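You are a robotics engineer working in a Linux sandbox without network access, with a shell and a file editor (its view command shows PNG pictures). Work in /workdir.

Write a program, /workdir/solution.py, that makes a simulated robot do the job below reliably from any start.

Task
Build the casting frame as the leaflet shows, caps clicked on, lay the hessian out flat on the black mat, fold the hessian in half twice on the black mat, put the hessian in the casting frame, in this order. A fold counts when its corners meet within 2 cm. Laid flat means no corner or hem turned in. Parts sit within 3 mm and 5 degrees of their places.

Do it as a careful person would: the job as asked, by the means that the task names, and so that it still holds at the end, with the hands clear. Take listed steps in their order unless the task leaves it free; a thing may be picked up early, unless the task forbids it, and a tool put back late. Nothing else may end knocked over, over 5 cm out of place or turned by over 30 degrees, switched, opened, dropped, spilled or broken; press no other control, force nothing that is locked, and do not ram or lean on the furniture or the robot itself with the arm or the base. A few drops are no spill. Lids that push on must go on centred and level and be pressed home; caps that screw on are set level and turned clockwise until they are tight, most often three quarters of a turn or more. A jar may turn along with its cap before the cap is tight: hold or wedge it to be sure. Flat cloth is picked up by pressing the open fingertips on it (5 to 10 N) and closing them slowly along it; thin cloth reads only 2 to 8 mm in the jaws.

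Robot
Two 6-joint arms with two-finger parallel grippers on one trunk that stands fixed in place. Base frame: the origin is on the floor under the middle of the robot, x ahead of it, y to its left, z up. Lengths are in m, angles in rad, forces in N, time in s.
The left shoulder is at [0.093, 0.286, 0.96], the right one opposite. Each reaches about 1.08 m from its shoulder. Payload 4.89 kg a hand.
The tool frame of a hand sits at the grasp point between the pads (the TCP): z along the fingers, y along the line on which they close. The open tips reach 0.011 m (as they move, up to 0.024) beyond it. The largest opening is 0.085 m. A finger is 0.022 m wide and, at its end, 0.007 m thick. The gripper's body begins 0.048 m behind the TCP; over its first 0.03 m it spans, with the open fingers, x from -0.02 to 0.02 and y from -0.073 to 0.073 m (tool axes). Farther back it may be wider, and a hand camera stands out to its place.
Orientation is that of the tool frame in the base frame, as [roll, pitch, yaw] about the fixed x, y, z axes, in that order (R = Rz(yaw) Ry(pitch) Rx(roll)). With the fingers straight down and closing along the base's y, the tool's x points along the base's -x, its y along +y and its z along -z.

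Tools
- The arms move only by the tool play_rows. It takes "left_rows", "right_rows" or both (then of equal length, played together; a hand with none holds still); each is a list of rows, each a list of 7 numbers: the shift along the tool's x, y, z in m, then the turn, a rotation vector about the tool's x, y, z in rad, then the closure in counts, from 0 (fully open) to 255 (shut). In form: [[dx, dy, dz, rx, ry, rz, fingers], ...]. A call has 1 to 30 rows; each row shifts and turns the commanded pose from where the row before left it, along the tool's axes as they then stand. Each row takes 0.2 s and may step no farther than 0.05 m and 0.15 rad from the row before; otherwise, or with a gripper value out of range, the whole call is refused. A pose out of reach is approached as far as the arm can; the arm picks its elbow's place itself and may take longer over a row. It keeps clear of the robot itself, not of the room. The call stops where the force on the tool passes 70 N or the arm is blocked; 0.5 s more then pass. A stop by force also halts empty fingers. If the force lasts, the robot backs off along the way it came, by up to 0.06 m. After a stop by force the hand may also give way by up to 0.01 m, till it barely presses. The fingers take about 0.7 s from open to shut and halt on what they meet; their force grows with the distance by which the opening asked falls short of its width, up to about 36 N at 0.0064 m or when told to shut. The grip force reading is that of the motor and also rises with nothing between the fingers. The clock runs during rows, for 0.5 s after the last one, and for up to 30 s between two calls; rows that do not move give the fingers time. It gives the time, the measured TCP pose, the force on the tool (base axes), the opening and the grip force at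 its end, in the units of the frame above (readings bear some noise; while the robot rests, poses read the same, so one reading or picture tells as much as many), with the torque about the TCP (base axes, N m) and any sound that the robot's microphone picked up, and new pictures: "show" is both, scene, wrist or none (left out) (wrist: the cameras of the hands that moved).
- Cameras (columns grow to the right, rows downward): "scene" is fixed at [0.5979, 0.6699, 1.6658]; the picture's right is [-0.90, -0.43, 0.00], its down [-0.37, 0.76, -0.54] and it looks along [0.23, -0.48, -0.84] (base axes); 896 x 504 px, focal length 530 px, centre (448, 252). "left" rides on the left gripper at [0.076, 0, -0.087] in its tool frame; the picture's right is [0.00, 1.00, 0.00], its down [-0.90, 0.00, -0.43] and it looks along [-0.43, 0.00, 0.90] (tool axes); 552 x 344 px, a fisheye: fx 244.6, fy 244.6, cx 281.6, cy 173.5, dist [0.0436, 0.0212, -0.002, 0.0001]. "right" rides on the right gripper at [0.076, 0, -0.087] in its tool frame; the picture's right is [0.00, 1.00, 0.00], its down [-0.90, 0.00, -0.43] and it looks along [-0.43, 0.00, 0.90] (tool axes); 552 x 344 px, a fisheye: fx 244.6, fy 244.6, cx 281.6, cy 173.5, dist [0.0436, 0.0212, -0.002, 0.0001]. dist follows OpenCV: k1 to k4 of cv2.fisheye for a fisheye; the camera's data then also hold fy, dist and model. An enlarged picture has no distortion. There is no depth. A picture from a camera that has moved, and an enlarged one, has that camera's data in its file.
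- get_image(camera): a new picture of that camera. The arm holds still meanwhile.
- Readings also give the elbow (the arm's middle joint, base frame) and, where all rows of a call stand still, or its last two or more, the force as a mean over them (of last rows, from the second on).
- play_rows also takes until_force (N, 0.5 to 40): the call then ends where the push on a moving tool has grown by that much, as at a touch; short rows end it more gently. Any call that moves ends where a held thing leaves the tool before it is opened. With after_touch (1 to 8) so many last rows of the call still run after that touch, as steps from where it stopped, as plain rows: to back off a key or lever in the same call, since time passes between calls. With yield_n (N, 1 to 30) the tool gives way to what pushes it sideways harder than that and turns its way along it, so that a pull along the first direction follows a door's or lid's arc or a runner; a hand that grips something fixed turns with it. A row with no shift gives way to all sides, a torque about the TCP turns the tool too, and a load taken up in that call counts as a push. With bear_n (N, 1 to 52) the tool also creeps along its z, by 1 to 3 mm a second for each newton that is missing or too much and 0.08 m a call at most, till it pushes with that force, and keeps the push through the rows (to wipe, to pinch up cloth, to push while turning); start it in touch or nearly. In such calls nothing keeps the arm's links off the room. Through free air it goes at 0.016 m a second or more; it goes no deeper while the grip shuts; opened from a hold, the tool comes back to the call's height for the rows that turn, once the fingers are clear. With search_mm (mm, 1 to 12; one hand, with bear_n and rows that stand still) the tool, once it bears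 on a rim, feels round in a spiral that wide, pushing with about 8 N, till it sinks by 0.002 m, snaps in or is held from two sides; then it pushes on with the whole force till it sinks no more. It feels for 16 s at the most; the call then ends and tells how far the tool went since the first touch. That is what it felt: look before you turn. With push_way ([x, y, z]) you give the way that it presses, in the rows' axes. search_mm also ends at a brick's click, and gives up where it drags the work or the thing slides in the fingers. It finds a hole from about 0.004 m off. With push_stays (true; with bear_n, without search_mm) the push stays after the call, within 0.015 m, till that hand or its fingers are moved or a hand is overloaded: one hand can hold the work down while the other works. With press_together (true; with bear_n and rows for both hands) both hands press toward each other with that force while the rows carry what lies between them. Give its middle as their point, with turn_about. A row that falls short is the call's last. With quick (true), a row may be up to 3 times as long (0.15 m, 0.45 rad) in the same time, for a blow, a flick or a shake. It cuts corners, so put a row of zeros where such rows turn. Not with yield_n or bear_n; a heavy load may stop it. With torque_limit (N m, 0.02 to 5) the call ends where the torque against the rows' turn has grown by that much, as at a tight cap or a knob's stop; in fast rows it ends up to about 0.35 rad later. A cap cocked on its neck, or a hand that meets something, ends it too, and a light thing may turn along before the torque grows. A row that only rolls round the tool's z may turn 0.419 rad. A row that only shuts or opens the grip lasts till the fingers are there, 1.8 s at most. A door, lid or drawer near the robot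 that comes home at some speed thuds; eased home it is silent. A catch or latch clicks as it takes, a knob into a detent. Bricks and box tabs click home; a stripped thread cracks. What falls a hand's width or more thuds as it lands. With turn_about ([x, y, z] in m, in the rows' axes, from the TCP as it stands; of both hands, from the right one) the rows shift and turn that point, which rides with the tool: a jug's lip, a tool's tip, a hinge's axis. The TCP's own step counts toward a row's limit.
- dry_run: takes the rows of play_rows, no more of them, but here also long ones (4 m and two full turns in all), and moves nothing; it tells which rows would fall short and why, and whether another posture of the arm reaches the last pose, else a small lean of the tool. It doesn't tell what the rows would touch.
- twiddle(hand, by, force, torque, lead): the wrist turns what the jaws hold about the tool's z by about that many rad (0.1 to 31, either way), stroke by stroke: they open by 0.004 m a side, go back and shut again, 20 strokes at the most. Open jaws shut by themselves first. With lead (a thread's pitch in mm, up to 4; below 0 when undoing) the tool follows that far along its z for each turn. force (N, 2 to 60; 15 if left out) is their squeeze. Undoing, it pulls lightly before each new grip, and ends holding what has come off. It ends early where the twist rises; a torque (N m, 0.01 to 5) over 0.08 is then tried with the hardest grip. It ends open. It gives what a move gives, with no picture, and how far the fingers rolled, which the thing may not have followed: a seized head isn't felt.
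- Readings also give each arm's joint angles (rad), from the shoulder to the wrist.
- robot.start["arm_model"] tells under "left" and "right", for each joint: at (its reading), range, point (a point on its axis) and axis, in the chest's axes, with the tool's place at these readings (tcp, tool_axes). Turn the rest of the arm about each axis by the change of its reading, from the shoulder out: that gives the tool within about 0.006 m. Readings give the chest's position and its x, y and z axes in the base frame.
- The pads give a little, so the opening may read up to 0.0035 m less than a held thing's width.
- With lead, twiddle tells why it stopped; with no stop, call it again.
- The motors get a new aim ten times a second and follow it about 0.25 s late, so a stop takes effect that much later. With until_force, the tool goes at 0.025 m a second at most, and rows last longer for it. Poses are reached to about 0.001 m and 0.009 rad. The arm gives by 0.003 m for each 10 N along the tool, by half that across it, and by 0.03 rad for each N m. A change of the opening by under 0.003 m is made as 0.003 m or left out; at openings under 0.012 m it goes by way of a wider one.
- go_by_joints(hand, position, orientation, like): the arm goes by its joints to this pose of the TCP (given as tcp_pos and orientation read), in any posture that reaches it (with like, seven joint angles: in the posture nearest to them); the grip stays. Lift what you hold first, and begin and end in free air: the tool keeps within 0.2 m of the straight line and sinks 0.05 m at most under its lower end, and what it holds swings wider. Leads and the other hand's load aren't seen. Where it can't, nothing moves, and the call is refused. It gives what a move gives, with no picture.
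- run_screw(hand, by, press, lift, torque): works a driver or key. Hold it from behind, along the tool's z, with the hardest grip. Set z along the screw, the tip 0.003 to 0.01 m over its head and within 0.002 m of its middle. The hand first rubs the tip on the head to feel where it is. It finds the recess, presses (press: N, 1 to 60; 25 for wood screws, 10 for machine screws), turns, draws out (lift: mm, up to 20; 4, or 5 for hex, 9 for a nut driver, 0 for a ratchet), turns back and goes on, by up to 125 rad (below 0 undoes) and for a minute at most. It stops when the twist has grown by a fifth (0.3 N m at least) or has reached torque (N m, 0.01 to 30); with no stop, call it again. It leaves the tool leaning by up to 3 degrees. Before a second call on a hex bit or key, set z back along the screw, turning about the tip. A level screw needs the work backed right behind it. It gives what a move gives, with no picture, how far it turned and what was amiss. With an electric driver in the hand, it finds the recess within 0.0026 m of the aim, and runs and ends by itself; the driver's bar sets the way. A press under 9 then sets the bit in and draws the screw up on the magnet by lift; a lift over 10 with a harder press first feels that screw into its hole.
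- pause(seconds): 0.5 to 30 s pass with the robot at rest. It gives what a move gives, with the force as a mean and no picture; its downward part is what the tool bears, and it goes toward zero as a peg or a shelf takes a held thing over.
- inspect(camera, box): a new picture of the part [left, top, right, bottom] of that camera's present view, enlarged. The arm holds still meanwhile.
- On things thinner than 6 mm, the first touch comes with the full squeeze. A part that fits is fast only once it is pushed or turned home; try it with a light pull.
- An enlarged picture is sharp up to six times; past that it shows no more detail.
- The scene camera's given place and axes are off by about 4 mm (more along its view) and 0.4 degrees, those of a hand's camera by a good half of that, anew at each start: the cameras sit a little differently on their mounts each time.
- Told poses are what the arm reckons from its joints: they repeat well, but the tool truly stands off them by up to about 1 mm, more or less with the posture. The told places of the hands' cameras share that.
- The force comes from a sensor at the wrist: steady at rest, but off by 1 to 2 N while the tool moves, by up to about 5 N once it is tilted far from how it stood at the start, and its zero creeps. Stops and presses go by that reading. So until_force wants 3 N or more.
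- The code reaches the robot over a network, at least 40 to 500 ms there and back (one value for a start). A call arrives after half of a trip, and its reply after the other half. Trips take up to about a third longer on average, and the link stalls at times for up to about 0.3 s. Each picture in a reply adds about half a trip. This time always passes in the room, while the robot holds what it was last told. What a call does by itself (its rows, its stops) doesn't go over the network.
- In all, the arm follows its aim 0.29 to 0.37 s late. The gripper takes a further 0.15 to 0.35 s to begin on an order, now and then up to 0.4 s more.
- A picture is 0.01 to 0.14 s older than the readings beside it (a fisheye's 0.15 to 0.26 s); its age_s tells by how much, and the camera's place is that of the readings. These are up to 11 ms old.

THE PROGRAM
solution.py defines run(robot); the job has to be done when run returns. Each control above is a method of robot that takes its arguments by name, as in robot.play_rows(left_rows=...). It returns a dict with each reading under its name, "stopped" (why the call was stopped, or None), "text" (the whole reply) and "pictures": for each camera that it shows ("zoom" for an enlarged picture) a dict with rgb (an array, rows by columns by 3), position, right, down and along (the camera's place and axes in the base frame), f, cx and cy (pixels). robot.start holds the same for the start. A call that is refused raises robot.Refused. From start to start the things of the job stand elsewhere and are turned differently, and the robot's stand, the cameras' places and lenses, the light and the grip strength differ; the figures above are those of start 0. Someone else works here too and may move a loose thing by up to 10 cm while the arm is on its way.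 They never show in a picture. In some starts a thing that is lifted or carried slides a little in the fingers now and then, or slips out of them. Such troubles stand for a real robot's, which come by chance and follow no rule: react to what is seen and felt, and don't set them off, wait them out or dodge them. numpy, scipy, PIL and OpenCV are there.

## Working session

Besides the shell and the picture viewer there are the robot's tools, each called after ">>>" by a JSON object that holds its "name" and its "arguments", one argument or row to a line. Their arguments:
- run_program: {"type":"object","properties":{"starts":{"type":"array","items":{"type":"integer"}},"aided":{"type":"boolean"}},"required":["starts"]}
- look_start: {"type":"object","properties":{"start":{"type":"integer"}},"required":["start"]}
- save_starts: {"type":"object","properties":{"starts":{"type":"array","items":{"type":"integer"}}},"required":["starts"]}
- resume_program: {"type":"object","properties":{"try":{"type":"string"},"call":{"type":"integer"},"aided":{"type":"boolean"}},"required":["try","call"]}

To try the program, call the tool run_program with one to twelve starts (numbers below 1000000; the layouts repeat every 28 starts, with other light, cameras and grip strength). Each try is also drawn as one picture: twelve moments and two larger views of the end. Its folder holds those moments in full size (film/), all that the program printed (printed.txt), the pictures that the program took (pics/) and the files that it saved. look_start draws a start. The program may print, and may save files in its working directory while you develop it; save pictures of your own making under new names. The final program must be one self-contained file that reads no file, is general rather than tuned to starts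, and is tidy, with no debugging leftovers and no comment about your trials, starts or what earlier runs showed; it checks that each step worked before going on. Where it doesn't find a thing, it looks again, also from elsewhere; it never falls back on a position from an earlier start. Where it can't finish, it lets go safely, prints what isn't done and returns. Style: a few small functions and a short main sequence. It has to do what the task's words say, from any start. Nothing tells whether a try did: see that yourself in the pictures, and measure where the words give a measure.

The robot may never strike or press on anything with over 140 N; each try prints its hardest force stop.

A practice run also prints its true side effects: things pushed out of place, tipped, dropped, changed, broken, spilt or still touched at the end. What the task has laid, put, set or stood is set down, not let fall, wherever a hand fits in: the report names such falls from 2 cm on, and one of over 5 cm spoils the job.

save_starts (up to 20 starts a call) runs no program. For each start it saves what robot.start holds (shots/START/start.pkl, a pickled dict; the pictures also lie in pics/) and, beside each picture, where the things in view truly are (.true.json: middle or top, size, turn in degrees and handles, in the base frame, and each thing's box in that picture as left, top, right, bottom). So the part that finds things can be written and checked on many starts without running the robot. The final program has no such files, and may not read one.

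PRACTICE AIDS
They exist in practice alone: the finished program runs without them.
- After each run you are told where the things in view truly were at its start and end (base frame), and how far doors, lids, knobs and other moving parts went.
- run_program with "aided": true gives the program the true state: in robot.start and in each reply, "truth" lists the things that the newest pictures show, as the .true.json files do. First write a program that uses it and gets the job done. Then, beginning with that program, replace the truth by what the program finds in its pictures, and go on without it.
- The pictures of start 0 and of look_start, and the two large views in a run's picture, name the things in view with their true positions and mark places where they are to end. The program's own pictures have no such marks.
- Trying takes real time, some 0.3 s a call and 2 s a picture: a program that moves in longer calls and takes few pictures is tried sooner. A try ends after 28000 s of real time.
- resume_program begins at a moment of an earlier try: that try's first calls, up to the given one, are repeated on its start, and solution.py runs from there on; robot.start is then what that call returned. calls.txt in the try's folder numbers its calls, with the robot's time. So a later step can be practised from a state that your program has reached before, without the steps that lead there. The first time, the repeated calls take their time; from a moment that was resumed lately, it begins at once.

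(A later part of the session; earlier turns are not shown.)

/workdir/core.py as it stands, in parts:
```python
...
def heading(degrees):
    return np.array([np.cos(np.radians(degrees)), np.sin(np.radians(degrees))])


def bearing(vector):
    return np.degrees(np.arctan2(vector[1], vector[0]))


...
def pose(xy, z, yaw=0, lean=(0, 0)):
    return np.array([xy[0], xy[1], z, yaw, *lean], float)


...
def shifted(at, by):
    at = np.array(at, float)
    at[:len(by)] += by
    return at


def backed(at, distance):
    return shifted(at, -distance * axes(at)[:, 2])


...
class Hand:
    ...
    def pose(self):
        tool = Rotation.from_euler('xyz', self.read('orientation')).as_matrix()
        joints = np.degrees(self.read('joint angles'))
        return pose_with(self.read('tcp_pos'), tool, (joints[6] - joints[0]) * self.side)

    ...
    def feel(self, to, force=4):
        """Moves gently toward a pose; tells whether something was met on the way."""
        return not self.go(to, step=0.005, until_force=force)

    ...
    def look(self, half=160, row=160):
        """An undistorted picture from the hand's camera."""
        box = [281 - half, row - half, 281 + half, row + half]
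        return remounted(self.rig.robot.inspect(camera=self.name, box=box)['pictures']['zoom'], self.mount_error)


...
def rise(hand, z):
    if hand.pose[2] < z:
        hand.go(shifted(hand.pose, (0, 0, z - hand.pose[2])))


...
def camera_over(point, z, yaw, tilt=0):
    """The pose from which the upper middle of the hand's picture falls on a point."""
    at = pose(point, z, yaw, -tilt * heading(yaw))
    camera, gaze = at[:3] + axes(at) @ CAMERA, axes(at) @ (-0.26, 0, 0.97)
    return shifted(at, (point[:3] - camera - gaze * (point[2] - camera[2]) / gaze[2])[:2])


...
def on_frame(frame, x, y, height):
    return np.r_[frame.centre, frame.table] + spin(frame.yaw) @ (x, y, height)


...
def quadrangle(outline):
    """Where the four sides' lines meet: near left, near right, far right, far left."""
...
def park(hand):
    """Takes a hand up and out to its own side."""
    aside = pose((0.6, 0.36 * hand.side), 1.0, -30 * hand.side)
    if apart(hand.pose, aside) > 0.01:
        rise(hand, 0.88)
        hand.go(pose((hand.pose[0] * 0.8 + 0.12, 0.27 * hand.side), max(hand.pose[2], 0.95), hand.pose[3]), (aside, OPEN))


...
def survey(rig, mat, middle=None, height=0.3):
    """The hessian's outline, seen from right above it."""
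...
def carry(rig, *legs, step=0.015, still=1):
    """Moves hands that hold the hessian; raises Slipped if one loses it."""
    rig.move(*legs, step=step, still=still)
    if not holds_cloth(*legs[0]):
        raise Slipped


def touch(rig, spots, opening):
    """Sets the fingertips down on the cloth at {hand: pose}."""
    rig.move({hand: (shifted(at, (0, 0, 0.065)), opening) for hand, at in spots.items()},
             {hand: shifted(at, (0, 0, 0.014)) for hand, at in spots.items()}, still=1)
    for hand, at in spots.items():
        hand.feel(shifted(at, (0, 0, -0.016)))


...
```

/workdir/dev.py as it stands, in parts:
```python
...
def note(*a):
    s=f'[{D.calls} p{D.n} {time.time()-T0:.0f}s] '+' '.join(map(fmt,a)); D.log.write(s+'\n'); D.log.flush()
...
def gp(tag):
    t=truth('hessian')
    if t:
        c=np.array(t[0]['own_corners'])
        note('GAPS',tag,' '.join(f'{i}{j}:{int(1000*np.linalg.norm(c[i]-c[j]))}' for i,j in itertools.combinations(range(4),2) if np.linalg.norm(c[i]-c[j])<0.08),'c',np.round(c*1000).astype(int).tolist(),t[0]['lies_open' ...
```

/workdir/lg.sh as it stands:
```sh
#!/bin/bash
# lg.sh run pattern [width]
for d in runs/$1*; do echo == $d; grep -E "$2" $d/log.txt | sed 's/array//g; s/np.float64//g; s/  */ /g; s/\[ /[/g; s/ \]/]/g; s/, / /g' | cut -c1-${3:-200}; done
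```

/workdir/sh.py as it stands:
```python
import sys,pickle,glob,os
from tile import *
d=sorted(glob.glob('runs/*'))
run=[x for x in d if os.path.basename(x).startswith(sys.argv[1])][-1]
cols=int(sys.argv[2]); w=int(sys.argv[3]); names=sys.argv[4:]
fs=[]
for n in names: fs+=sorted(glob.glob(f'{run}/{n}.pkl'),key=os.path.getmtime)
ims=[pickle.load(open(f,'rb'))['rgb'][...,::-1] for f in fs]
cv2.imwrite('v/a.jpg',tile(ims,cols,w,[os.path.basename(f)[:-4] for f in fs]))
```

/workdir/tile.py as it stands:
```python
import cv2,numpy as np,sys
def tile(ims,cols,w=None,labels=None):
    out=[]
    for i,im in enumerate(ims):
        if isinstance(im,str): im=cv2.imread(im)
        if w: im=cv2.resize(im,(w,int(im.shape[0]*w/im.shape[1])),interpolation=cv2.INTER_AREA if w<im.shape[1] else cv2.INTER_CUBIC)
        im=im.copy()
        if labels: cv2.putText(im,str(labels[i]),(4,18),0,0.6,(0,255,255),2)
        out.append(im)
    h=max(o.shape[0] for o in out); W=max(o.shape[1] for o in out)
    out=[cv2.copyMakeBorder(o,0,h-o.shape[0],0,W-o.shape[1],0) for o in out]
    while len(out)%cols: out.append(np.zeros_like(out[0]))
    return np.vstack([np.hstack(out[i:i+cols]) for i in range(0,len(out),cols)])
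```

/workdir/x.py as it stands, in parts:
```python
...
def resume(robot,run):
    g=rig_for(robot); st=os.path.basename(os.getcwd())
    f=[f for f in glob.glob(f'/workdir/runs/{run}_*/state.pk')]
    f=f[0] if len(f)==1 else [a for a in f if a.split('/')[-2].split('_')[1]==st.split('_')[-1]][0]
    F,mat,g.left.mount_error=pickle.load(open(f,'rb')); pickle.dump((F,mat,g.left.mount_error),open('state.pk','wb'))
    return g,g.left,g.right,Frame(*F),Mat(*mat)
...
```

View /workdir/v/a.jpg

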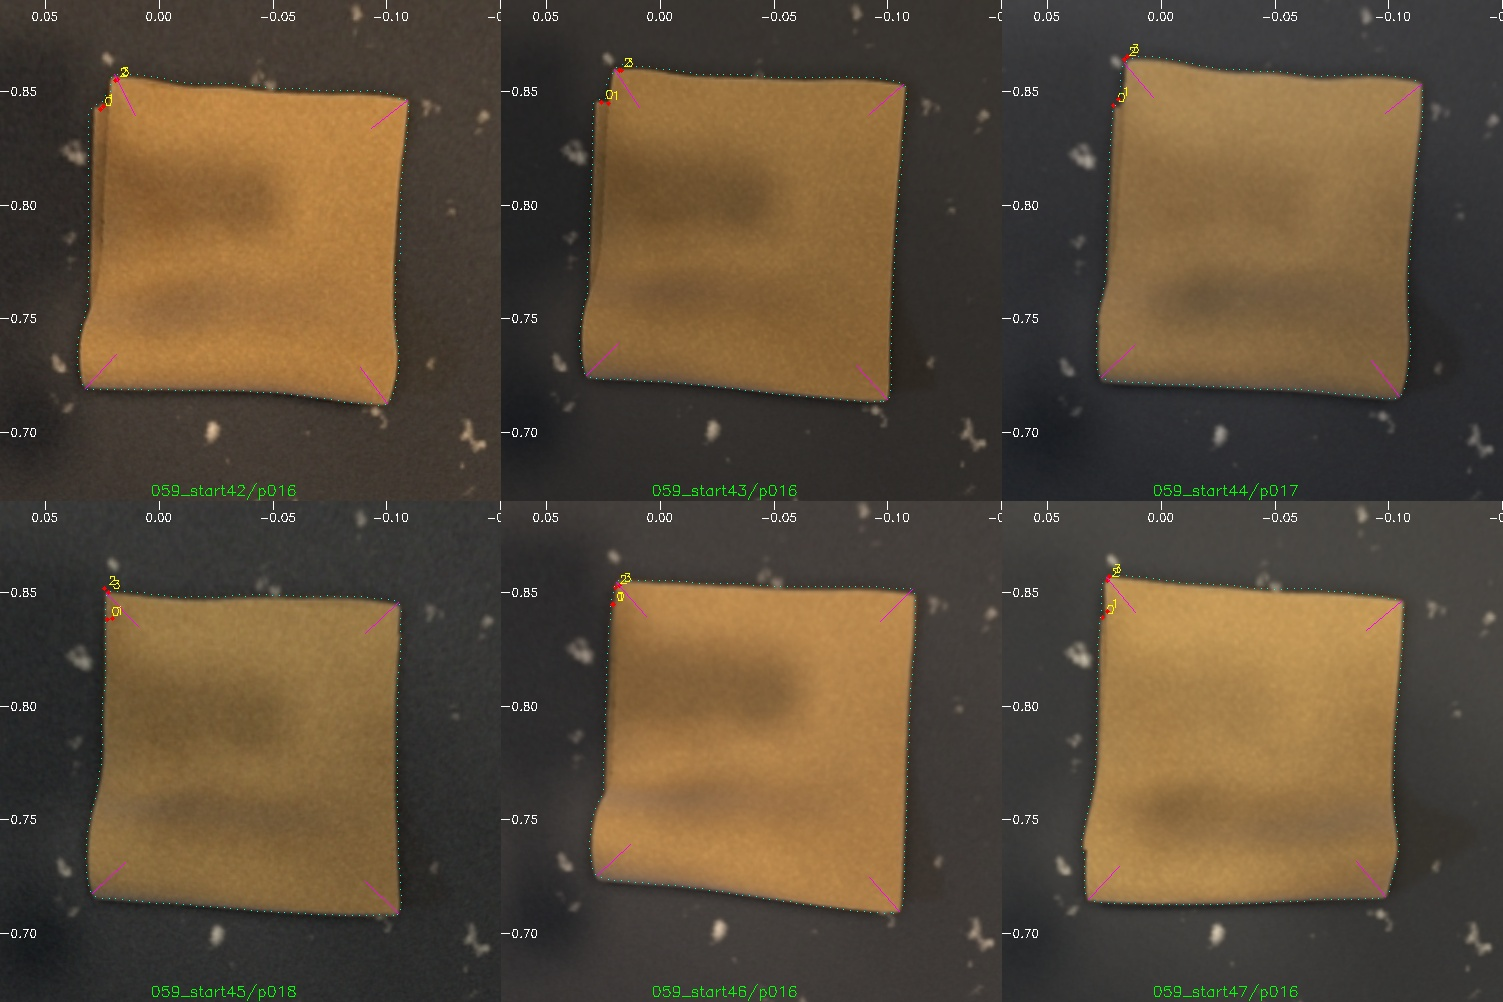

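```bash
cd /workdir; cat >> x.py <<'EOF'
def side_view(R,x=0.735,y=-0.19):
    R.go((pose((0.70,-0.25),0.9,90,(0,40)),OPEN),pose((x,y),0.775,90,(0,50)),still=2)
def sv(R): return R.look(75,100)
EOF
cat > solution.py <<'EOF'
import sys; sys.path.insert(0,'/workdir')
from x import *
def run(robot):
    g,L,R,F,mat=resume(robot,'059')
    c=quadrangle(survey(g,mat,np.array((0.78,-0.04)),0.19))
    R.go((pose((0.70,-0.25),0.9,90,(0,40)),OPEN),pose((0.735,-0.17),0.80,90,(0,50)),still=2); R.look(172,172)
    fold,inward=c[:2].mean(0),bearing(c[0]-c[1])-90
    grip=FOLD_GRIP; way, opening = heading(inward), grip.inside + grip.outside
    at = pose(fold + way * (grip.inside - opening / 2), mat.z + 0.001, inward-90, grip.tilt * way)
    L.go(pose(fold, mat.z + 0.14, inward - 90))
    touch(g,{L:backed(at,TIP)},opening); sv(R); note('touch',L)
    L.go(shifted(L.pose, grip.draw * way), step=0.002, still=1, bear_n=grip.force); sv(R); note('draw',L)
    for k in range(4):
        d=opening/4
        L.go((shifted(L.pose,way*d/2),max(0,L.opening-d)),jaw=0.003,bear_n=grip.force,still=1); sv(R); note('close',L)
    gp('end')
EOF
```

```text
(no output)
```

>>> {"name": "resume_program", "arguments": {
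  "try": "059_start47",
  "call": 92,
  "aided": true
}}

```text
start 47: the program ran to its end; ended at 226 s after 18 calls; force stops 0; side effects: scrim is still touched; picture: runs/060_start47/film.png
truly, at the start (base frame, m): long fence middle [0.94, 0.294, 0.758], turned -90.0 degrees; short fence middle [0.98, 0.031, 0.758], turned -89.0 degrees; long fence middle [1.012, 0.315, 0.758], turned -87.0 degrees; short fence middle [1.023, 0.041, 0.758], turned -91.0 degrees; pin cap middle [0.8, 0.502, 0.749], turned 1.0 degrees; pin cap middle [0.718, 0.467, 0.749], turned 28.0 degrees; pin cap middle [0.817, 0.454, 0.749], turned -4.0 degrees; pin cap middle [0.769, 0.462, 0.749], turned 18.0 degrees; hessian middle [0.782, -0.016, 0.759], its own corners [[0.764, 0.093, 0.743], [0.796, -0.004, 0.743], [0.867, -0.114, 0.743], [0.679, -0.031, 0.743]], 35% lying open; black mat top [0.785, -0.015, 0.742], turned -90.0 degrees; casting frame top [0.77, 0.305, 0.761], turned -90.0 degrees; red peg middle [0.79, -0.26, 0.748], turned -95.0 degrees
truly, at the end (base frame, m): long fence middle [0.94, 0.294, 0.758], turned -90.0 degrees; short fence middle [0.98, 0.031, 0.758], turned -89.0 degrees; long fence middle [1.012, 0.315, 0.758], turned -87.0 degrees; short fence middle [1.023, 0.041, 0.758], turned -91.0 degrees; pin cap middle [0.8, 0.502, 0.749], turned 1.0 degrees; pin cap middle [0.718, 0.467, 0.749], turned 28.0 degrees; pin cap middle [0.817, 0.454, 0.749], turned -4.0 degrees; pin cap middle [0.769, 0.462, 0.749], turned 18.0 degrees; hessian middle [0.787, -0.034, 0.747], its own corners [[0.844, 0.026, 0.744], [0.845, 0.024, 0.743], [0.853, 0.023, 0.757], [0.855, 0.022, 0.752]], 24% lying open; black mat top [0.785, -0.015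, 0.742], turned -90.0 degrees; casting frame top [0.77, 0.305, 0.761], turned -90.0 degrees; red peg middle [0.79, -0.26, 0.748], turned -95.0 degrees; yellow peg middle [0.85, -0.26, 0.748], turned -86.0 degrees; blue tin middle [1.03, -0.17, 0.757], turned -90.0 degrees; grey t-shirt middle [0.894, -0.53, 0.742], its own corners (two of the hem, then the upper outer ends) [[0.634, -0.712, 0.742], [0.634, -0.348, 0.743], [1.021, -0.255, 0.743], [1.021, -0.805, 0.743]], the middle of its top edge [1.118, -0.53, 0.742], 100% lying open
```

```bash
cd /workdir; python3 sh.py 060 4 400 'p00[2-9]'; ./lg.sh 060 'touch|draw|close|GAPS' 200
```

```text
== runs/060_start47
[8 p3 260s] touch L[0.7152 -0.0326 0.7683][-88.4 4.1 0.1] F[-1.0 -0.4 2.3] T[0.1 -0.05 0.0] w=0.0344
[10 p4 266s] draw L[0.721 -0.0326 0.7671][-88.4 4. 0.1] F[-3.5 0.2 5.5] T[0.06 -0.02 0.0] w=0.0352
[12 p5 270s] close L[0.726 -0.0324 0.7678][-88.4 4. -0.] F[-1.4 -0.8 3.9] T[0.1 -0.11 -0.01] w=0.0264
[14 p6 276s] close L[0.7295 -0.0326 0.7691][-88.5 4. 0.5] F[-2.9 -0.3 5.9] T[-0.03 0.08 -0.03] w=0.0176
[16 p7 282s] close L[0.7341 -0.032 0.7707][-88.6 3.9 0.4] F[-4.2 -0.4 4.4] T[0.02 -0.04 -0.04] w=0.0096
[18 p8 288s] close L[0.7383 -0.0322 0.7715][-88.6 3.8 0.4] F[-4.9 0.5 6.0] T[-0.02 -0.05 -0.01] w=0.0064
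[18 p8 288s] GAPS end 01:2 02:16 03:14 12:16 13:13 23:5 c [[844 26 744] [845 24 743] [853 23 757] [855 22 752]] 0.2400 0.7760
```

View /workdir/v/a.jpg

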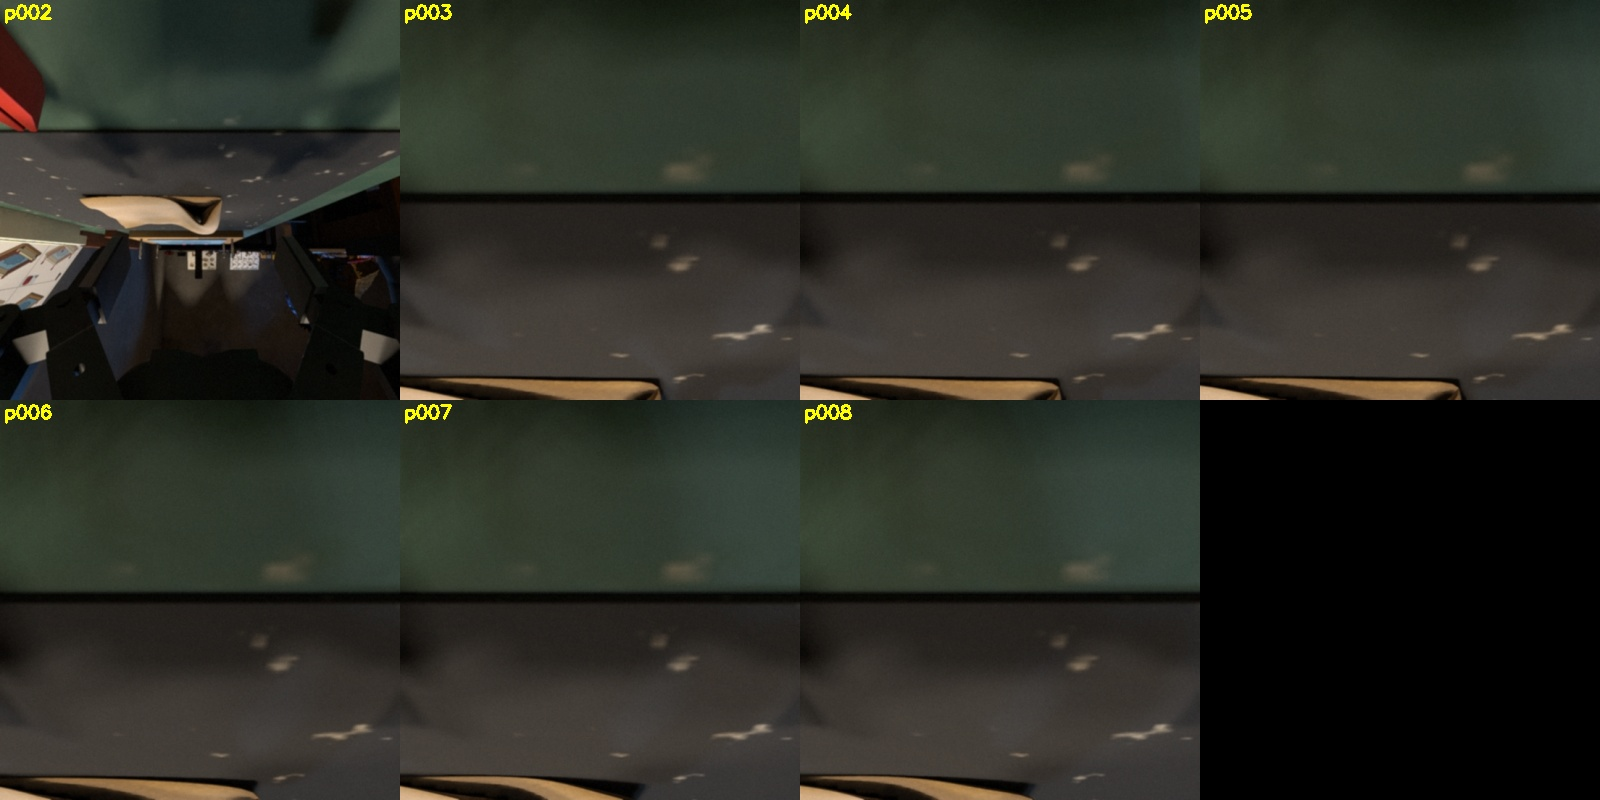

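```bash
cd /workdir; sed -i 's/^def sv(R).*/def sv(R): return R.rig.robot.inspect(camera="right",box=[170,150,330,230])/' x.py; cat > sv.py <<'EOF'
import sys,pickle,glob,cv2,numpy as np
ims=[]
for r in sys.argv[2:]:
  for f in sorted(glob.glob(f'runs/{r}*/p*.pkl')):
    im=pickle.load(open(f,'rb'))['rgb']
    if im.shape[1]>1.5*im.shape[0] and im.shape[1]!=896:
        im=cv2.resize(np.uint8(255*(im[::-1,::-1,::-1]/255.)**0.7),(480,240),interpolation=cv2.INTER_AREA); cv2.putText(im,f[5:8]+f[-9:-4],(330,230),0,0.6,(0,255,0)); ims.append(im)
n=int(sys.argv[1])
while len(ims)%n: ims.append(ims[0]*0)
cv2.imwrite('v/a.jpg',np.vstack([np.hstack(ims[i:i+n]) for i in range(0,len(ims),n)]))
EOF
sed -i 's/R.look(172,172)/sv(R)/' solution.py
```

```text
(no output)
```

>>> {"name": "resume_program", "arguments": {
  "try": "059_start47",
  "call": 92,
  "aided": true
}}

```text
start 47: the program ran to its end; ended at 227 s after 18 calls; force stops 0; side effects: scrim is still touched; picture: runs/061_start47/film.png
truly, at the start (base frame, m): long fence middle [0.94, 0.294, 0.758], turned -90.0 degrees; short fence middle [0.98, 0.031, 0.758], turned -89.0 degrees; long fence middle [1.012, 0.315, 0.758], turned -87.0 degrees; short fence middle [1.023, 0.041, 0.758], turned -91.0 degrees; pin cap middle [0.8, 0.502, 0.749], turned 1.0 degrees; pin cap middle [0.718, 0.467, 0.749], turned 28.0 degrees; pin cap middle [0.817, 0.454, 0.749], turned -4.0 degrees; pin cap middle [0.769, 0.462, 0.749], turned 18.0 degrees; hessian middle [0.782, -0.016, 0.759], its own corners [[0.764, 0.093, 0.743], [0.796, -0.004, 0.743], [0.867, -0.114, 0.743], [0.679, -0.031, 0.743]], 35% lying open; black mat top [0.785, -0.015, 0.742], turned -90.0 degrees; casting frame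 top [0.77, 0.305, 0.761], turned -90.0 degrees; red peg middle [0.79, -0.26, 0.748], turned -95.0 degrees
truly, at the end (base frame, m): long fence middle [0.94, 0.294, 0.758], turned -90.0 degrees; short fence middle [0.98, 0.031, 0.758], turned -89.0 degrees; long fence middle [1.012, 0.315, 0.758], turned -87.0 degrees; short fence middle [1.023, 0.041, 0.758], turned -91.0 degrees; pin cap middle [0.8, 0.502, 0.749], turned 1.0 degrees; pin cap middle [0.718, 0.467, 0.749], turned 28.0 degrees; pin cap middle [0.817, 0.454, 0.749], turned -4.0 degrees; pin cap middle [0.769, 0.462, 0.749], turned 18.0 degrees; hessian middle [0.792, -0.034, 0.746], its own corners [[0.851, 0.025, 0.745], [0.847, 0.025, 0.743], [0.859, 0.021, 0.756], [0.861, 0.02, 0.751]], 24% lying open; black mat top [0.785, -0.015, 0.742], turned -90.0 degrees; casting frame top [0.77, 0.305, 0.761], turned -90.0 degrees; red peg middle [0.79, -0.26, 0.748], turned -95.0 degrees; yellow peg middle [0.85, -0.26, 0.748], turned -86.0 degrees; blue tin middle [1.03, -0.17, 0.757], turned -90.0 degrees; grey t-shirt middle [0.894, -0.53, 0.742], its own corners (two of the hem, then the upper outer ends) [[0.634, -0.712, 0.742], [0.634, -0.348, 0.743], [1.021, -0.255, 0.743], [1.021, -0.805, 0.743]], the middle of its top edge [1.118, -0.53, 0.742], 100% lying open
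```

```bash
cd /workdir; python3 sv.py 3 061; ./lg.sh 061 'touch|draw|close|GAPS' 200
```

```text
== runs/061_start47
[8 p3 13s] touch L[0.7145 -0.0332 0.7682][-88.4 4.2 0.2] F[-1.4 -0.2 2.3] T[0.07 -0.1 -0.01] w=0.0344
[10 p4 20s] draw L[0.7212 -0.0331 0.7672][-88.5 3.9 0.1] F[-3.6 -0.7 5.1] T[0.06 -0.07 -0.02] w=0.0352
[12 p5 25s] close L[0.7259 -0.0327 0.7677][-88.5 3.9 -0.] F[-1.2 -1.0 4.1] T[0.11 -0.09 0.0] w=0.0268
[14 p6 31s] close L[0.7297 -0.0329 0.7691][-88.6 3.9 -0.] F[-3.5 -0.5 6.0] T[0.02 0.06 -0.02] w=0.018
[16 p7 39s] close L[0.7355 -0.0321 0.7703][-88.6 3.8 -0.1] F[-0.9 0.3 1.8] T[-0.05 -0.01 -0.01] w=0.0084
[18 p8 44s] close L[0.7391 -0.0322 0.7698][-88.6 3.6 -0.1] F[-4.5 -0.8 4.0] T[0.06 -0.11 -0.01] w=0.0024
[18 p8 44s] GAPS end 01:4 02:14 03:12 12:18 13:16 23:5 c [[851 25 745] [847 25 743] [859 21 756] [861 20 751]] 0.2400 0.7730Traceback (most recent call last):
  File "/workdir/sv.py", line 10, in <module>
    cv2.imwrite('v/a.jpg',np.vstack([np.hstack(ims[i:i+n]) for i in range(0,len(ims),n)]))
                          ~~~~~~~~~^^^^^^^^^^^^^^^^^^^^^^^^^^^^^^^^^^^^^^^^^^^^^^^^^^^^^^
    return _nx.concatenate(arrs, 0, dtype=dtype, casting=casting)
           ~~~~~~~~~~~~~~~^^^^^^^^^^^^^^^^^^^^^^^^^^^^^^^^^^^^^^^
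ValueError: need at least one array to concatenate
```

View /workdir/v/a.jpg

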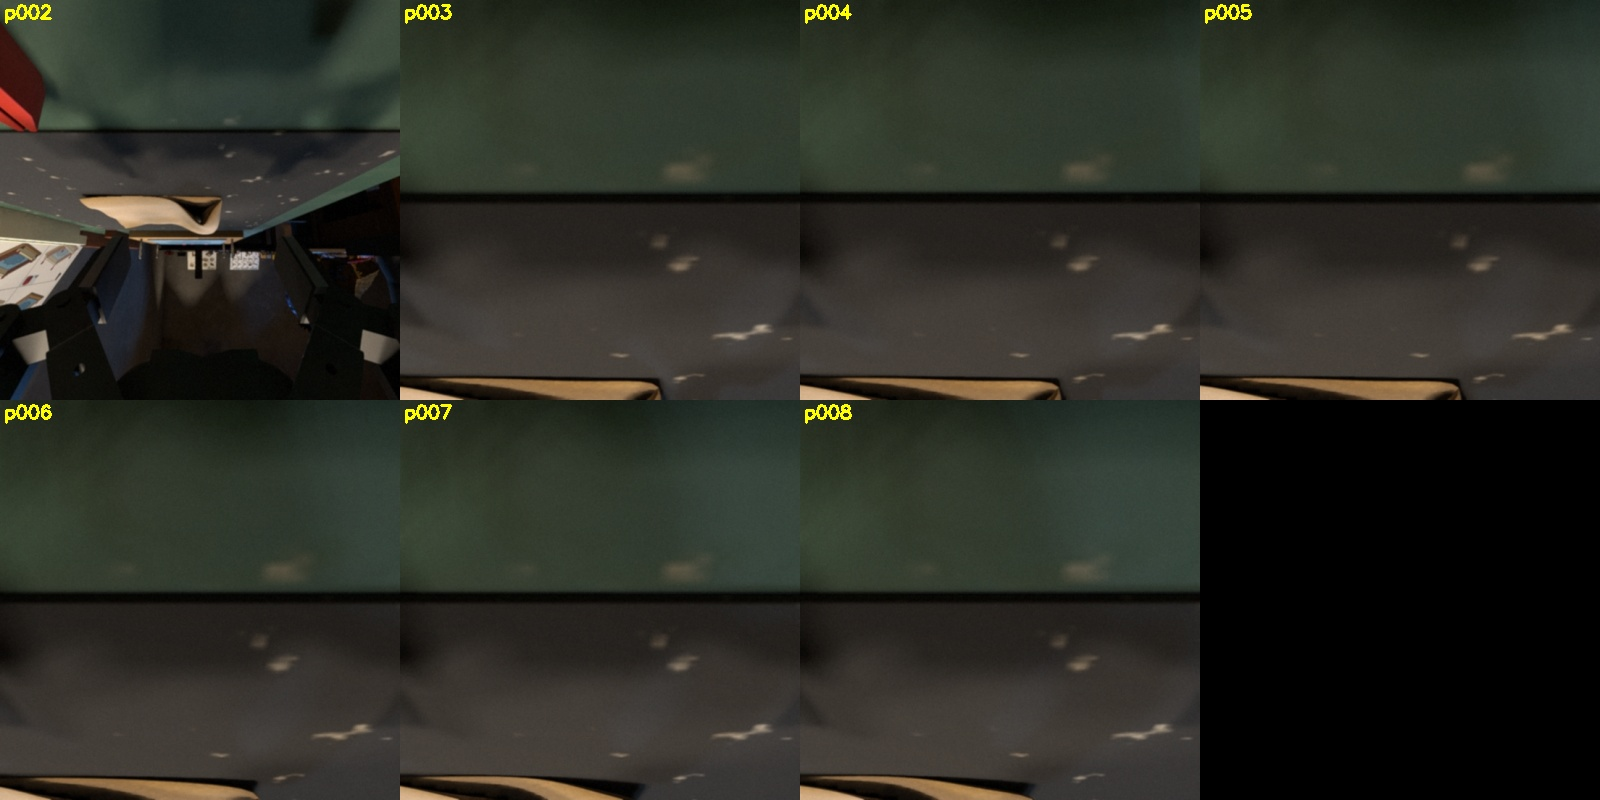

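```bash
cd /workdir; python3 -c "
import pickle;print(pickle.load(open('runs/061_start47/p003.pkl','rb'))['rgb'].shape)"; cat > sv.py <<'EOF'
import sys,pickle,glob,cv2,numpy as np
ims=[]
for r in sys.argv[2:]:
  for f in sorted(glob.glob(f'runs/{r}*/p*.pkl')):
    p=pickle.load(open(f,'rb')); im=p['rgb']
    if p['cam']=='right':
        h,w=im.shape[:2]; im=im[h//2-w//4:h//2+w//4]
        im=cv2.resize(np.uint8(255*(im[::-1,::-1,::-1]/255.)**0.7),(480,240),interpolation=cv2.INTER_AREA); cv2.putText(im,f[5:8]+f[-9:-4],(330,230),0,0.6,(0,255,0)); ims.append(im)
n=int(sys.argv[1])
while len(ims)%n: ims.append(ims[0]*0)
cv2.imwrite('v/a.jpg',np.vstack([np.hstack(ims[i:i+n]) for i in range(0,len(ims),n)]))
EOF
python3 sv.py 3 061
```

```text
(552, 552, 3)
```

View /workdir/v/a.jpg

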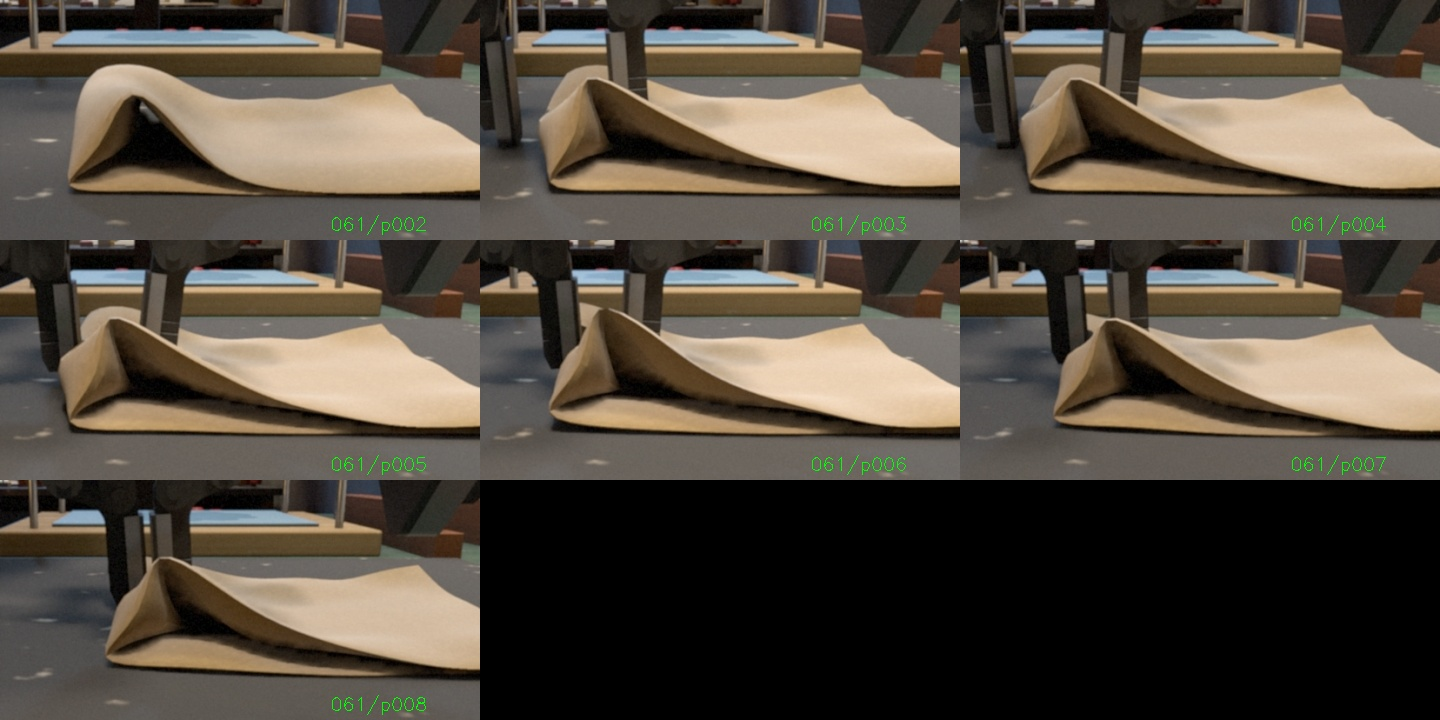

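```bash
cd /workdir; cat > solution.py <<'EOF'
import sys; sys.path.insert(0,'/workdir')
from x import *
def G(g,t): g.robot.get_image(camera='scene'); gp(t)
def run(robot):
    g,L,R,F,mat=resume(robot,'059')
    c=quadrangle(survey(g,mat,np.array((0.78,-0.04)),0.19)); gp('start')
    m=c[2:].mean(0)-(0.045,0)
    touch(g,{L:pose(m,mat.z+0.003+TIP-0.006,-90+90)},0.07); note('touch',L)
    L.go(None,still=3,bear_n=4); note('press',L); G(g,'pressed')
    L.go(shifted(L.pose,(-0.05,0,0,0)),step=0.008,bear_n=4,still=1); note('drag',L); G(g,'drag')
    L.go(shifted(L.pose,(-0.02,0,0,90)),step=0.008,turn=5,bear_n=4,still=1); note('turn',L); G(g,'turn')
    L.go(shifted(L.pose,(-0.09,0,0,0)),step=0.008,turn=5,bear_n=4,still=1); note('drag',L); G(g,'drag2')
    rise(L,0.9); L.go((camera_over(np.r_[0.66,-0.04, mat.z], mat.z + 0.2, 0), OPEN), still=2); L.look(130,130); gp('end')
EOF
```

```text
(no output)
```

>>> {"name": "resume_program", "arguments": {
  "try": "059_start47",
  "call": 92,
  "aided": true
}}

```text
start 47: the program ran to its end; ended at 228 s after 15 calls; force stops 0; side effects: none; picture: runs/062_start47/film.png
truly, at the start (base frame, m): long fence middle [0.94, 0.294, 0.758], turned -90.0 degrees; short fence middle [0.98, 0.031, 0.758], turned -89.0 degrees; long fence middle [1.012, 0.315, 0.758], turned -87.0 degrees; short fence middle [1.023, 0.041, 0.758], turned -91.0 degrees; pin cap middle [0.8, 0.502, 0.749], turned 1.0 degrees; pin cap middle [0.718, 0.467, 0.749], turned 28.0 degrees; pin cap middle [0.817, 0.454, 0.749], turned -4.0 degrees; pin cap middle [0.769, 0.462, 0.749], turned 18.0 degrees; hessian middle [0.782, -0.016, 0.759], its own corners [[0.764, 0.093, 0.743], [0.796, -0.004, 0.743], [0.867,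 -0.114, 0.743], [0.679, -0.031, 0.743]], 35% lying open; black mat top [0.785, -0.015, 0.742], turned -90.0 degrees; casting frame top [0.77, 0.305, 0.761], turned -90.0 degrees; red peg middle [0.79, -0.26, 0.748], turned -95.0 degrees
truly, at the end (base frame, m): long fence middle [0.94, 0.294, 0.758], turned -90.0 degrees; short fence middle [0.98, 0.031, 0.758], turned -89.0 degrees; long fence middle [1.012, 0.315, 0.758], turned -87.0 degrees; short fence middle [1.023, 0.041, 0.758], turned -91.0 degrees; pin cap middle [0.8, 0.502, 0.749], turned 1.0 degrees; pin cap middle [0.718, 0.467, 0.749], turned 28.0 degrees; pin cap middle [0.817, 0.454, 0.749], turned -4.0 degrees; pin cap middle [0.769, 0.462, 0.749], turned 18.0 degrees; hessian middle [0.713, -0.04, 0.749], its own corners [[0.758, 0.055, 0.743], [0.799, 0.04, 0.743], [0.6, -0.01, 0.741], [0.654, 0.024, 0.748]], 36% lying open; black mat top [0.785, -0.015, 0.742], turned -90.0 degrees; casting frame top [0.77, 0.305, 0.761], turned -90.0 degrees; red peg middle [0.79, -0.26, 0.748], turned -95.0 degrees; yellow peg middle [0.85, -0.26, 0.748], turned -86.0 degrees; grey t-shirt middle [0.894, -0.53, 0.742], its own corners (two of the hem, then the upper outer ends) [[0.634, -0.712, 0.742], [0.634, -0.348, 0.743], [1.021, -0.255, 0.743], [1.021, -0.805, 0.743]], the middle of its top edge [1.118, -0.53, 0.742], 100% lying open; blue tin middle [1.03, -0.17, 0.757], turned -90.0 degrees
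```

```bash
cd /workdir; ./lg.sh 062 'touch|press|drag|turn|GAPS|\*' 200
```

```text
== runs/062_start47
[2 p1 2s] GAPS start 01:3 02:16 03:16 12:15 13:14 23:5 c [[839 26 744] [842 24 743] [848 21 757] [852 21 753]] 0.2500 0.7700
[4 p1 5s] touch L[0.8072 -0.0401 0.7635][0.2 0.3 0.2] F[0.6 0.5 3.2] T[-0.02 0.06 -0.03] w=0.0696
[5 p1 8s] press L[0.8067 -0.0401 0.7633][0.2 0.3 0.2] F[0.9 0.2 4.0] T[0.02 0.0 -0.03] w=0.07
[6 p2 9s] GAPS pressed 01:3 02:17 03:16 12:16 13:15 23:6 c [[839 25 744] [842 24 743] [846 20 759] [851 21 755]] 0.2500 0.7700
[7 p2 15s] drag L[0.7573 -0.0402 0.763][0.2 0.3 0.2] F[1.4 -0.5 3.1] T[0.12 -0.09 -0.04] w=0.07
[8 p3 16s] GAPS drag 01:3 02:45 03:32 12:48 13:34 23:14 c [[839 26 744] [842 24 743] [797 19 760] [811 17 757]] 0.2900 0.7640
[9 p3 29s] turn L[0.7372 -0.04 0.7625][89.9 0.1 -0.] F[1.0 -0.3 3.9] T[0.13 0.03 -0.13] w=0.07
[10 p4 30s] GAPS turn 01:30 03:74 23:30 c [[775 54 743] [802 39 743] [695 -3 771] [711 19 757]] 0.2500 0.7780
[11 p4 39s] drag L[0.6479 -0.0406 0.7621][90.2 0.4 0.] F[2.9 -0.4 3.6] T[0.08 -0.04 -0.02] w=0.0704
[12 p5 40s] GAPS drag2 01:43 23:59 c [[758 54 743] [799 40 743] [604 -4 741] [656 23 750]] 0.3400 0.7740
[15 p6 44s] GAPS end 01:43 23:64 c [[758 55 743] [799 40 743] [600 -10 741] [654 24 748]] 0.3600 0.7740
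```

```bash
cd /workdir; cat > solution.py <<'EOF'
import sys; sys.path.insert(0,'/workdir')
from x import *
def G(g,t): g.robot.get_image(camera='scene'); gp(t)
def run(robot):
    g,L,R,F,mat=resume(robot,'059')
    c=quadrangle(survey(g,mat,np.array((0.78,-0.04)),0.19)); gp('start')
    R.go((pose((0.70,-0.25),0.9,90,(0,40)),OPEN),pose((0.735,-0.17),0.80,90,(0,50)),still=2)
    fold,inward=c[:2].mean(0),bearing(c[0]-c[1])-90; way=heading(inward)
    w=0.05; at=pose(fold+way*(w/2-0.005),mat.z+TIP+0.006,inward-90)
    L.go((shifted(at,(0,0,0.1)),w),shifted(at,(0,0,0.03))); L.go(at,step=0.01,still=1); sv(R); note('down',L)
    for k in range(3):
        d=w/3
        L.go((shifted(L.pose,-way*(d/2-0.001)),max(0,L.opening-d)),jaw=0.004,still=2); sv(R); note('close',L)
    gp('closed')
    p=L.pose
    L.go(shifted(p,(0.02,0,0.07)),step=0.015,still=1); sv(R)
    L.go(shifted(p,(0.07,0,0.15)),step=0.015,still=2); G(g,'hang'); note('hang',L)
    park(R)
    def held(x,h): return {L: pose(on_frame(F, x, 0, 0), F.table + INLAY_TOP + TIP + h, F.yaw - 90)}
    carry(g, held(0.085, 0.195), step=0.02, still=3)
    carry(g, *[held(x, h) for x, h in ((0.085, 0.128), (0.06, 0.116), (0.026, 0.098), (-0.012, 0.074),(-0.042, 0.05), (-0.058, 0.026), (-0.064, 0.012))], step=0.012)
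    G(g,'laid')
    L.feel(held(-0.064, -0.005)[L]); note('touch',L); G(g,'touch')
    L.go((shifted(L.pose,(0.011,0)),0.026),jaw=0.003,bear_n=4,still=1); note('open',L); G(g,'open')
    L.go(shifted(L.pose,(0,0,0.05)),step=0.01)
    L.go((camera_over(np.r_[F.centre, mat.z], mat.z + 0.2, 0), OPEN), still=2); L.look(130,130); gp('end')
EOF
```

```text
(no output)
```

>>> {"name": "resume_program", "arguments": {
  "try": "059_start47",
  "call": 92,
  "aided": true
}}

```text
start 47: the program ran to its end; ended at 254 s after 28 calls; force stops 0; side effects: none; picture: runs/063_start47/film.png
truly, at the start (base frame, m): long fence middle [0.94, 0.294, 0.758], turned -90.0 degrees; short fence middle [0.98, 0.031, 0.758], turned -89.0 degrees; long fence middle [1.012, 0.315, 0.758], turned -87.0 degrees; short fence middle [1.023, 0.041, 0.758], turned -91.0 degrees; pin cap middle [0.8, 0.502, 0.749], turned 1.0 degrees; pin cap middle [0.718, 0.467, 0.749], turned 28.0 degrees; pin cap middle [0.817, 0.454, 0.749], turned -4.0 degrees; pin cap middle [0.769, 0.462, 0.749], turned 18.0 degrees; hessian middle [0.782, -0.016, 0.759], its own corners [[0.764, 0.093, 0.743], [0.796, -0.004, 0.743], [0.867, -0.114, 0.743], [0.679, -0.031, 0.743]], 35% lying open; black mat top [0.785, -0.015, 0.742], turned -90.0 degrees; casting frame top [0.77, 0.305, 0.761], turned -90.0 degrees; red peg middle [0.79, -0.26, 0.748], turned -95.0 degrees
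truly, at the end (base frame, m): long fence middle [0.94, 0.294, 0.758], turned -90.0 degrees; short fence middle [0.98, 0.031, 0.758], turned -89.0 degrees; long fence middle [1.012, 0.315, 0.758], turned -87.0 degrees; short fence middle [1.023, 0.041, 0.758], turned -91.0 degrees; pin cap middle [0.8, 0.502, 0.749], turned 1.0 degrees; pin cap middle [0.718, 0.467, 0.749], turned 28.0 degrees; pin cap middle [0.817, 0.454, 0.749], turned -4.0 degrees; pin cap middle [0.769, 0.462, 0.749], turned 18.0 degrees; hessian middle [0.789, 0.288, 0.772], its own corners [[0.761, 0.205, 0.76], [0.841, 0.364, 0.762], [0.812, 0.381, 0.766], [0.868, 0.265, 0.759]], 35% lying open; black mat top [0.785, -0.015, 0.742], turned -90.0 degrees; casting frame top [0.77, 0.305, 0.761], turned -90.0 degrees; red peg middle [0.79, -0.26, 0.748], turned -95.0 degrees; yellow peg middle [0.85, -0.26, 0.748], turned -86.0 degrees; grey t-shirt middle [0.894, -0.53, 0.742], its own corners (two of the hem, then the upper outer ends) [[0.634, -0.712, 0.742], [0.634, -0.348, 0.743], [1.021, -0.255, 0.743], [1.021, -0.805, 0.743]], the middle of its top edge [1.118, -0.53, 0.742], 100% lying open; casting frame leaflet middle [1.17, 0.139, 0.873], turned -92.0 degrees
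```

```bash
cd /workdir; ./lg.sh 063 'down|close|hang|touch|open|GAPS|\*' 200; python3 sv.py 3 063
```

```text
== runs/063_start47
[2 p1 2s] GAPS start 01:3 02:16 03:16 12:15 13:14 23:5 c [[839 26 744] [842 24 743] [848 21 757] [852 21 753]] 0.2500 0.7700
[6 p2 8s] down L[0.733 -0.0327 0.772][-88.4 0.2 0.2] F[0.2 -0.4 0.2] T[0.07 0.01 0.0] w=0.05
[8 p3 13s] close L[0.7257 -0.0329 0.772][-88.4 0.2 0.2] F[0.2 -1.1 0.6] T[0.18 0.03 0.0] w=0.0316
[10 p4 19s] close L[0.7186 -0.033 0.7722][-88.4 0.2 0.2] F[0.8 -0.6 0.7] T[0.09 0.01 -0.01] w=0.0148
[12 p5 26s] close L[0.7111 -0.0333 0.7733][-88.5 0.1 0.] F[2.9 -1.0 3.2] T[0.08 0.02 -0.04] w=0.002
[12 p5 26s] GAPS closed 01:3 02:23 03:14 12:26 13:14 23:21 c [[831 26 744] [834 24 743] [812 27 757] [831 18 756]] 0.2400 0.7800
[16 p7 41s] GAPS hang 01:43 03:24 12:64 13:63 c [[779 -11 743] [764 21 769] [814 31 808] [798 -26 743]] 0.1000 0.9200
[16 p7 41s] hang L[0.7809 -0.0334 0.9225][-88.4 0.3 0.2] F[-0.3 -0.6 0.4] T[0.08 -0.04 -0.02] w=0.002
[21 p8 72s] GAPS laid 12:34 c [[760 205 760] [830 360 762] [799 375 767] [868 265 759]] 0.3100 0.8080
[22 p8 75s] touch L[0.7061 0.3064 0.792][-90.1 0.2 -0.1] F[0.4 -0.2 1.3] T[0.06 0.05 0.0] w=0.002
[23 p9 75s] GAPS touch 12:34 c [[760 205 760] [830 360 762] [799 375 767] [868 265 759]] 0.3200 0.8070
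[24 p9 81s] open L[0.7162 0.3061 0.7871][-90.5 0.2 -0.1] F[-0.8 -0.7 2.7] T[0.09 -0.03 -0.02] w=0.026
[25 p10 82s] GAPS open 12:33 c [[761 205 760] [841 364 762] [812 381 766] [868 265 759]] 0.3400 0.8050
[28 p11 87s] GAPS end 12:33 c [[761 205 760] [841 364 762] [812 381 766] [868 265 759]] 0.3500 0.8050
```

View /workdir/v/a.jpg

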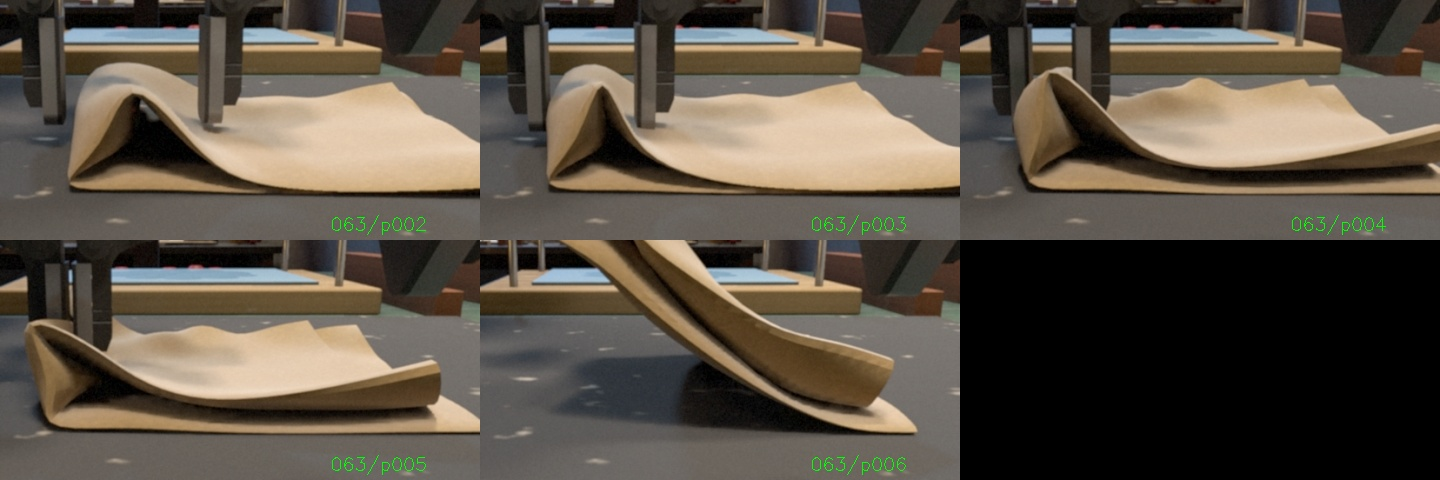

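```bash
cd /workdir; ./lg.sh 059 'hang|down' 330 | sed -E 's/F\[[^]]*\] T\[[^]]*\]//g'; python3 - <<'EOF'
import pickle,glob
p=pickle.load(open('/workdir/runs/059_start47/p016.pkl','rb'))
print([t for t in p['truth'] if t['name']=='hessian'])
EOF
```

```text
== runs/059_start42
[101 p17 344s] hang [[[0.761 0.023 0.843] [0.758 0.015 0.835] [0.82 0.029 0.863] [0.808 0.009 0.841]]]
[105 p18 374s] down L[0.7073 0.3073 0.7946][-90.4 0.1 -0.4]  w=0.004 [[[0.811 0.367 0.764] [0.807 0.361 0.762] [0.799 0.38 0.771] [0.817 0.356 0.771]]]
== runs/059_start43
[101 p17 373s] hang [[[0.774 0.02 0.824] [0.773 0.019 0.83] [0.802 0.03 0.837] [0.798 0.024 0.829]]]
[105 p18 417s] down L[0.7066 0.3077 0.789][-90.1 0.1 -0.]  w=0.0064 [[[0.826 0.366 0.763] [0.815 0.367 0.762] [0.829 0.364 0.775] [0.831 0.364 0.77]]]
== runs/059_start44
[103 p18 371s] hang [[[0.788 0.007 0.828] [0.787 0.002 0.821] [0.813 0.001 0.828] [0.81 -0.019 0.812]]]
[107 p19 400s] down L[0.7058 0.3051 0.7905][-90.2 -0.2 0.]  w=0.0029 [[[0.807 0.356 0.763] [0.809 0.35 0.762] [0.829 0.345 0.769] [0.834 0.328 0.773]]]
== runs/059_start45
[106 p19 371s] hang [[[0.765 0.018 0.829] [0.762 0.019 0.832] [0.812 0.031 0.842] [0.795 0.021 0.832]]]
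[110 p20 410s] down L[0.7045 0.3049 0.7898][-90.2 0. -0.2]  w=0.0046 [[[0.823 0.367 0.763] [0.813 0.367 0.762] [0.828 0.363 0.778] [0.827 0.361 0.769]]]
== runs/059_start46
[103 p17 374s] hang [[[0.779 0.022 0.827] [0.775 0.022 0.833] [0.813 0.031 0.842] [0.809 0.023 0.833]]]
[107 p18 406s] down L[0.707 0.3048 0.7888][-90.2 0.3 -0.1]  w=0.0072 [[[0.825 0.37 0.764] [0.815 0.373 0.762] [0.828 0.369 0.775] [0.832 0.367 0.772]]]
== runs/059_start47
[100 p17 339s] hang [[[0.765 -0.073 0.755] [0.766 0.013 0.827] [0.811 0.026 0.835] [0.818 -0.075 0.765]]]
[104 p18 367s] down L[0.7054 0.3055 0.7891][-90.2 -0.2 -0.1]  w=0.002 [[[0.763 0.232 0.763] [0.825 0.356 0.762] [0.824 0.37 0.767] [0.871 0.238 0.759]]]
[{'name': 'hessian', 'centre': [0.78, -0.034, 0.747], 'corners': [[0.715, 0.027, 0.76], [0.716, -0.099, 0.743], [0.845, -0.105, 0.747], [0.852, 0.021, 0.753]], 'top_z': 0.77, 'own_corners': [[0.839, 0.026, 0.744], [0.842, 0.024, 0.743], [0.848, 0.021, 0.757], [0.852, 0.021, 0.753]], 'lies_open': 0.25}]
```

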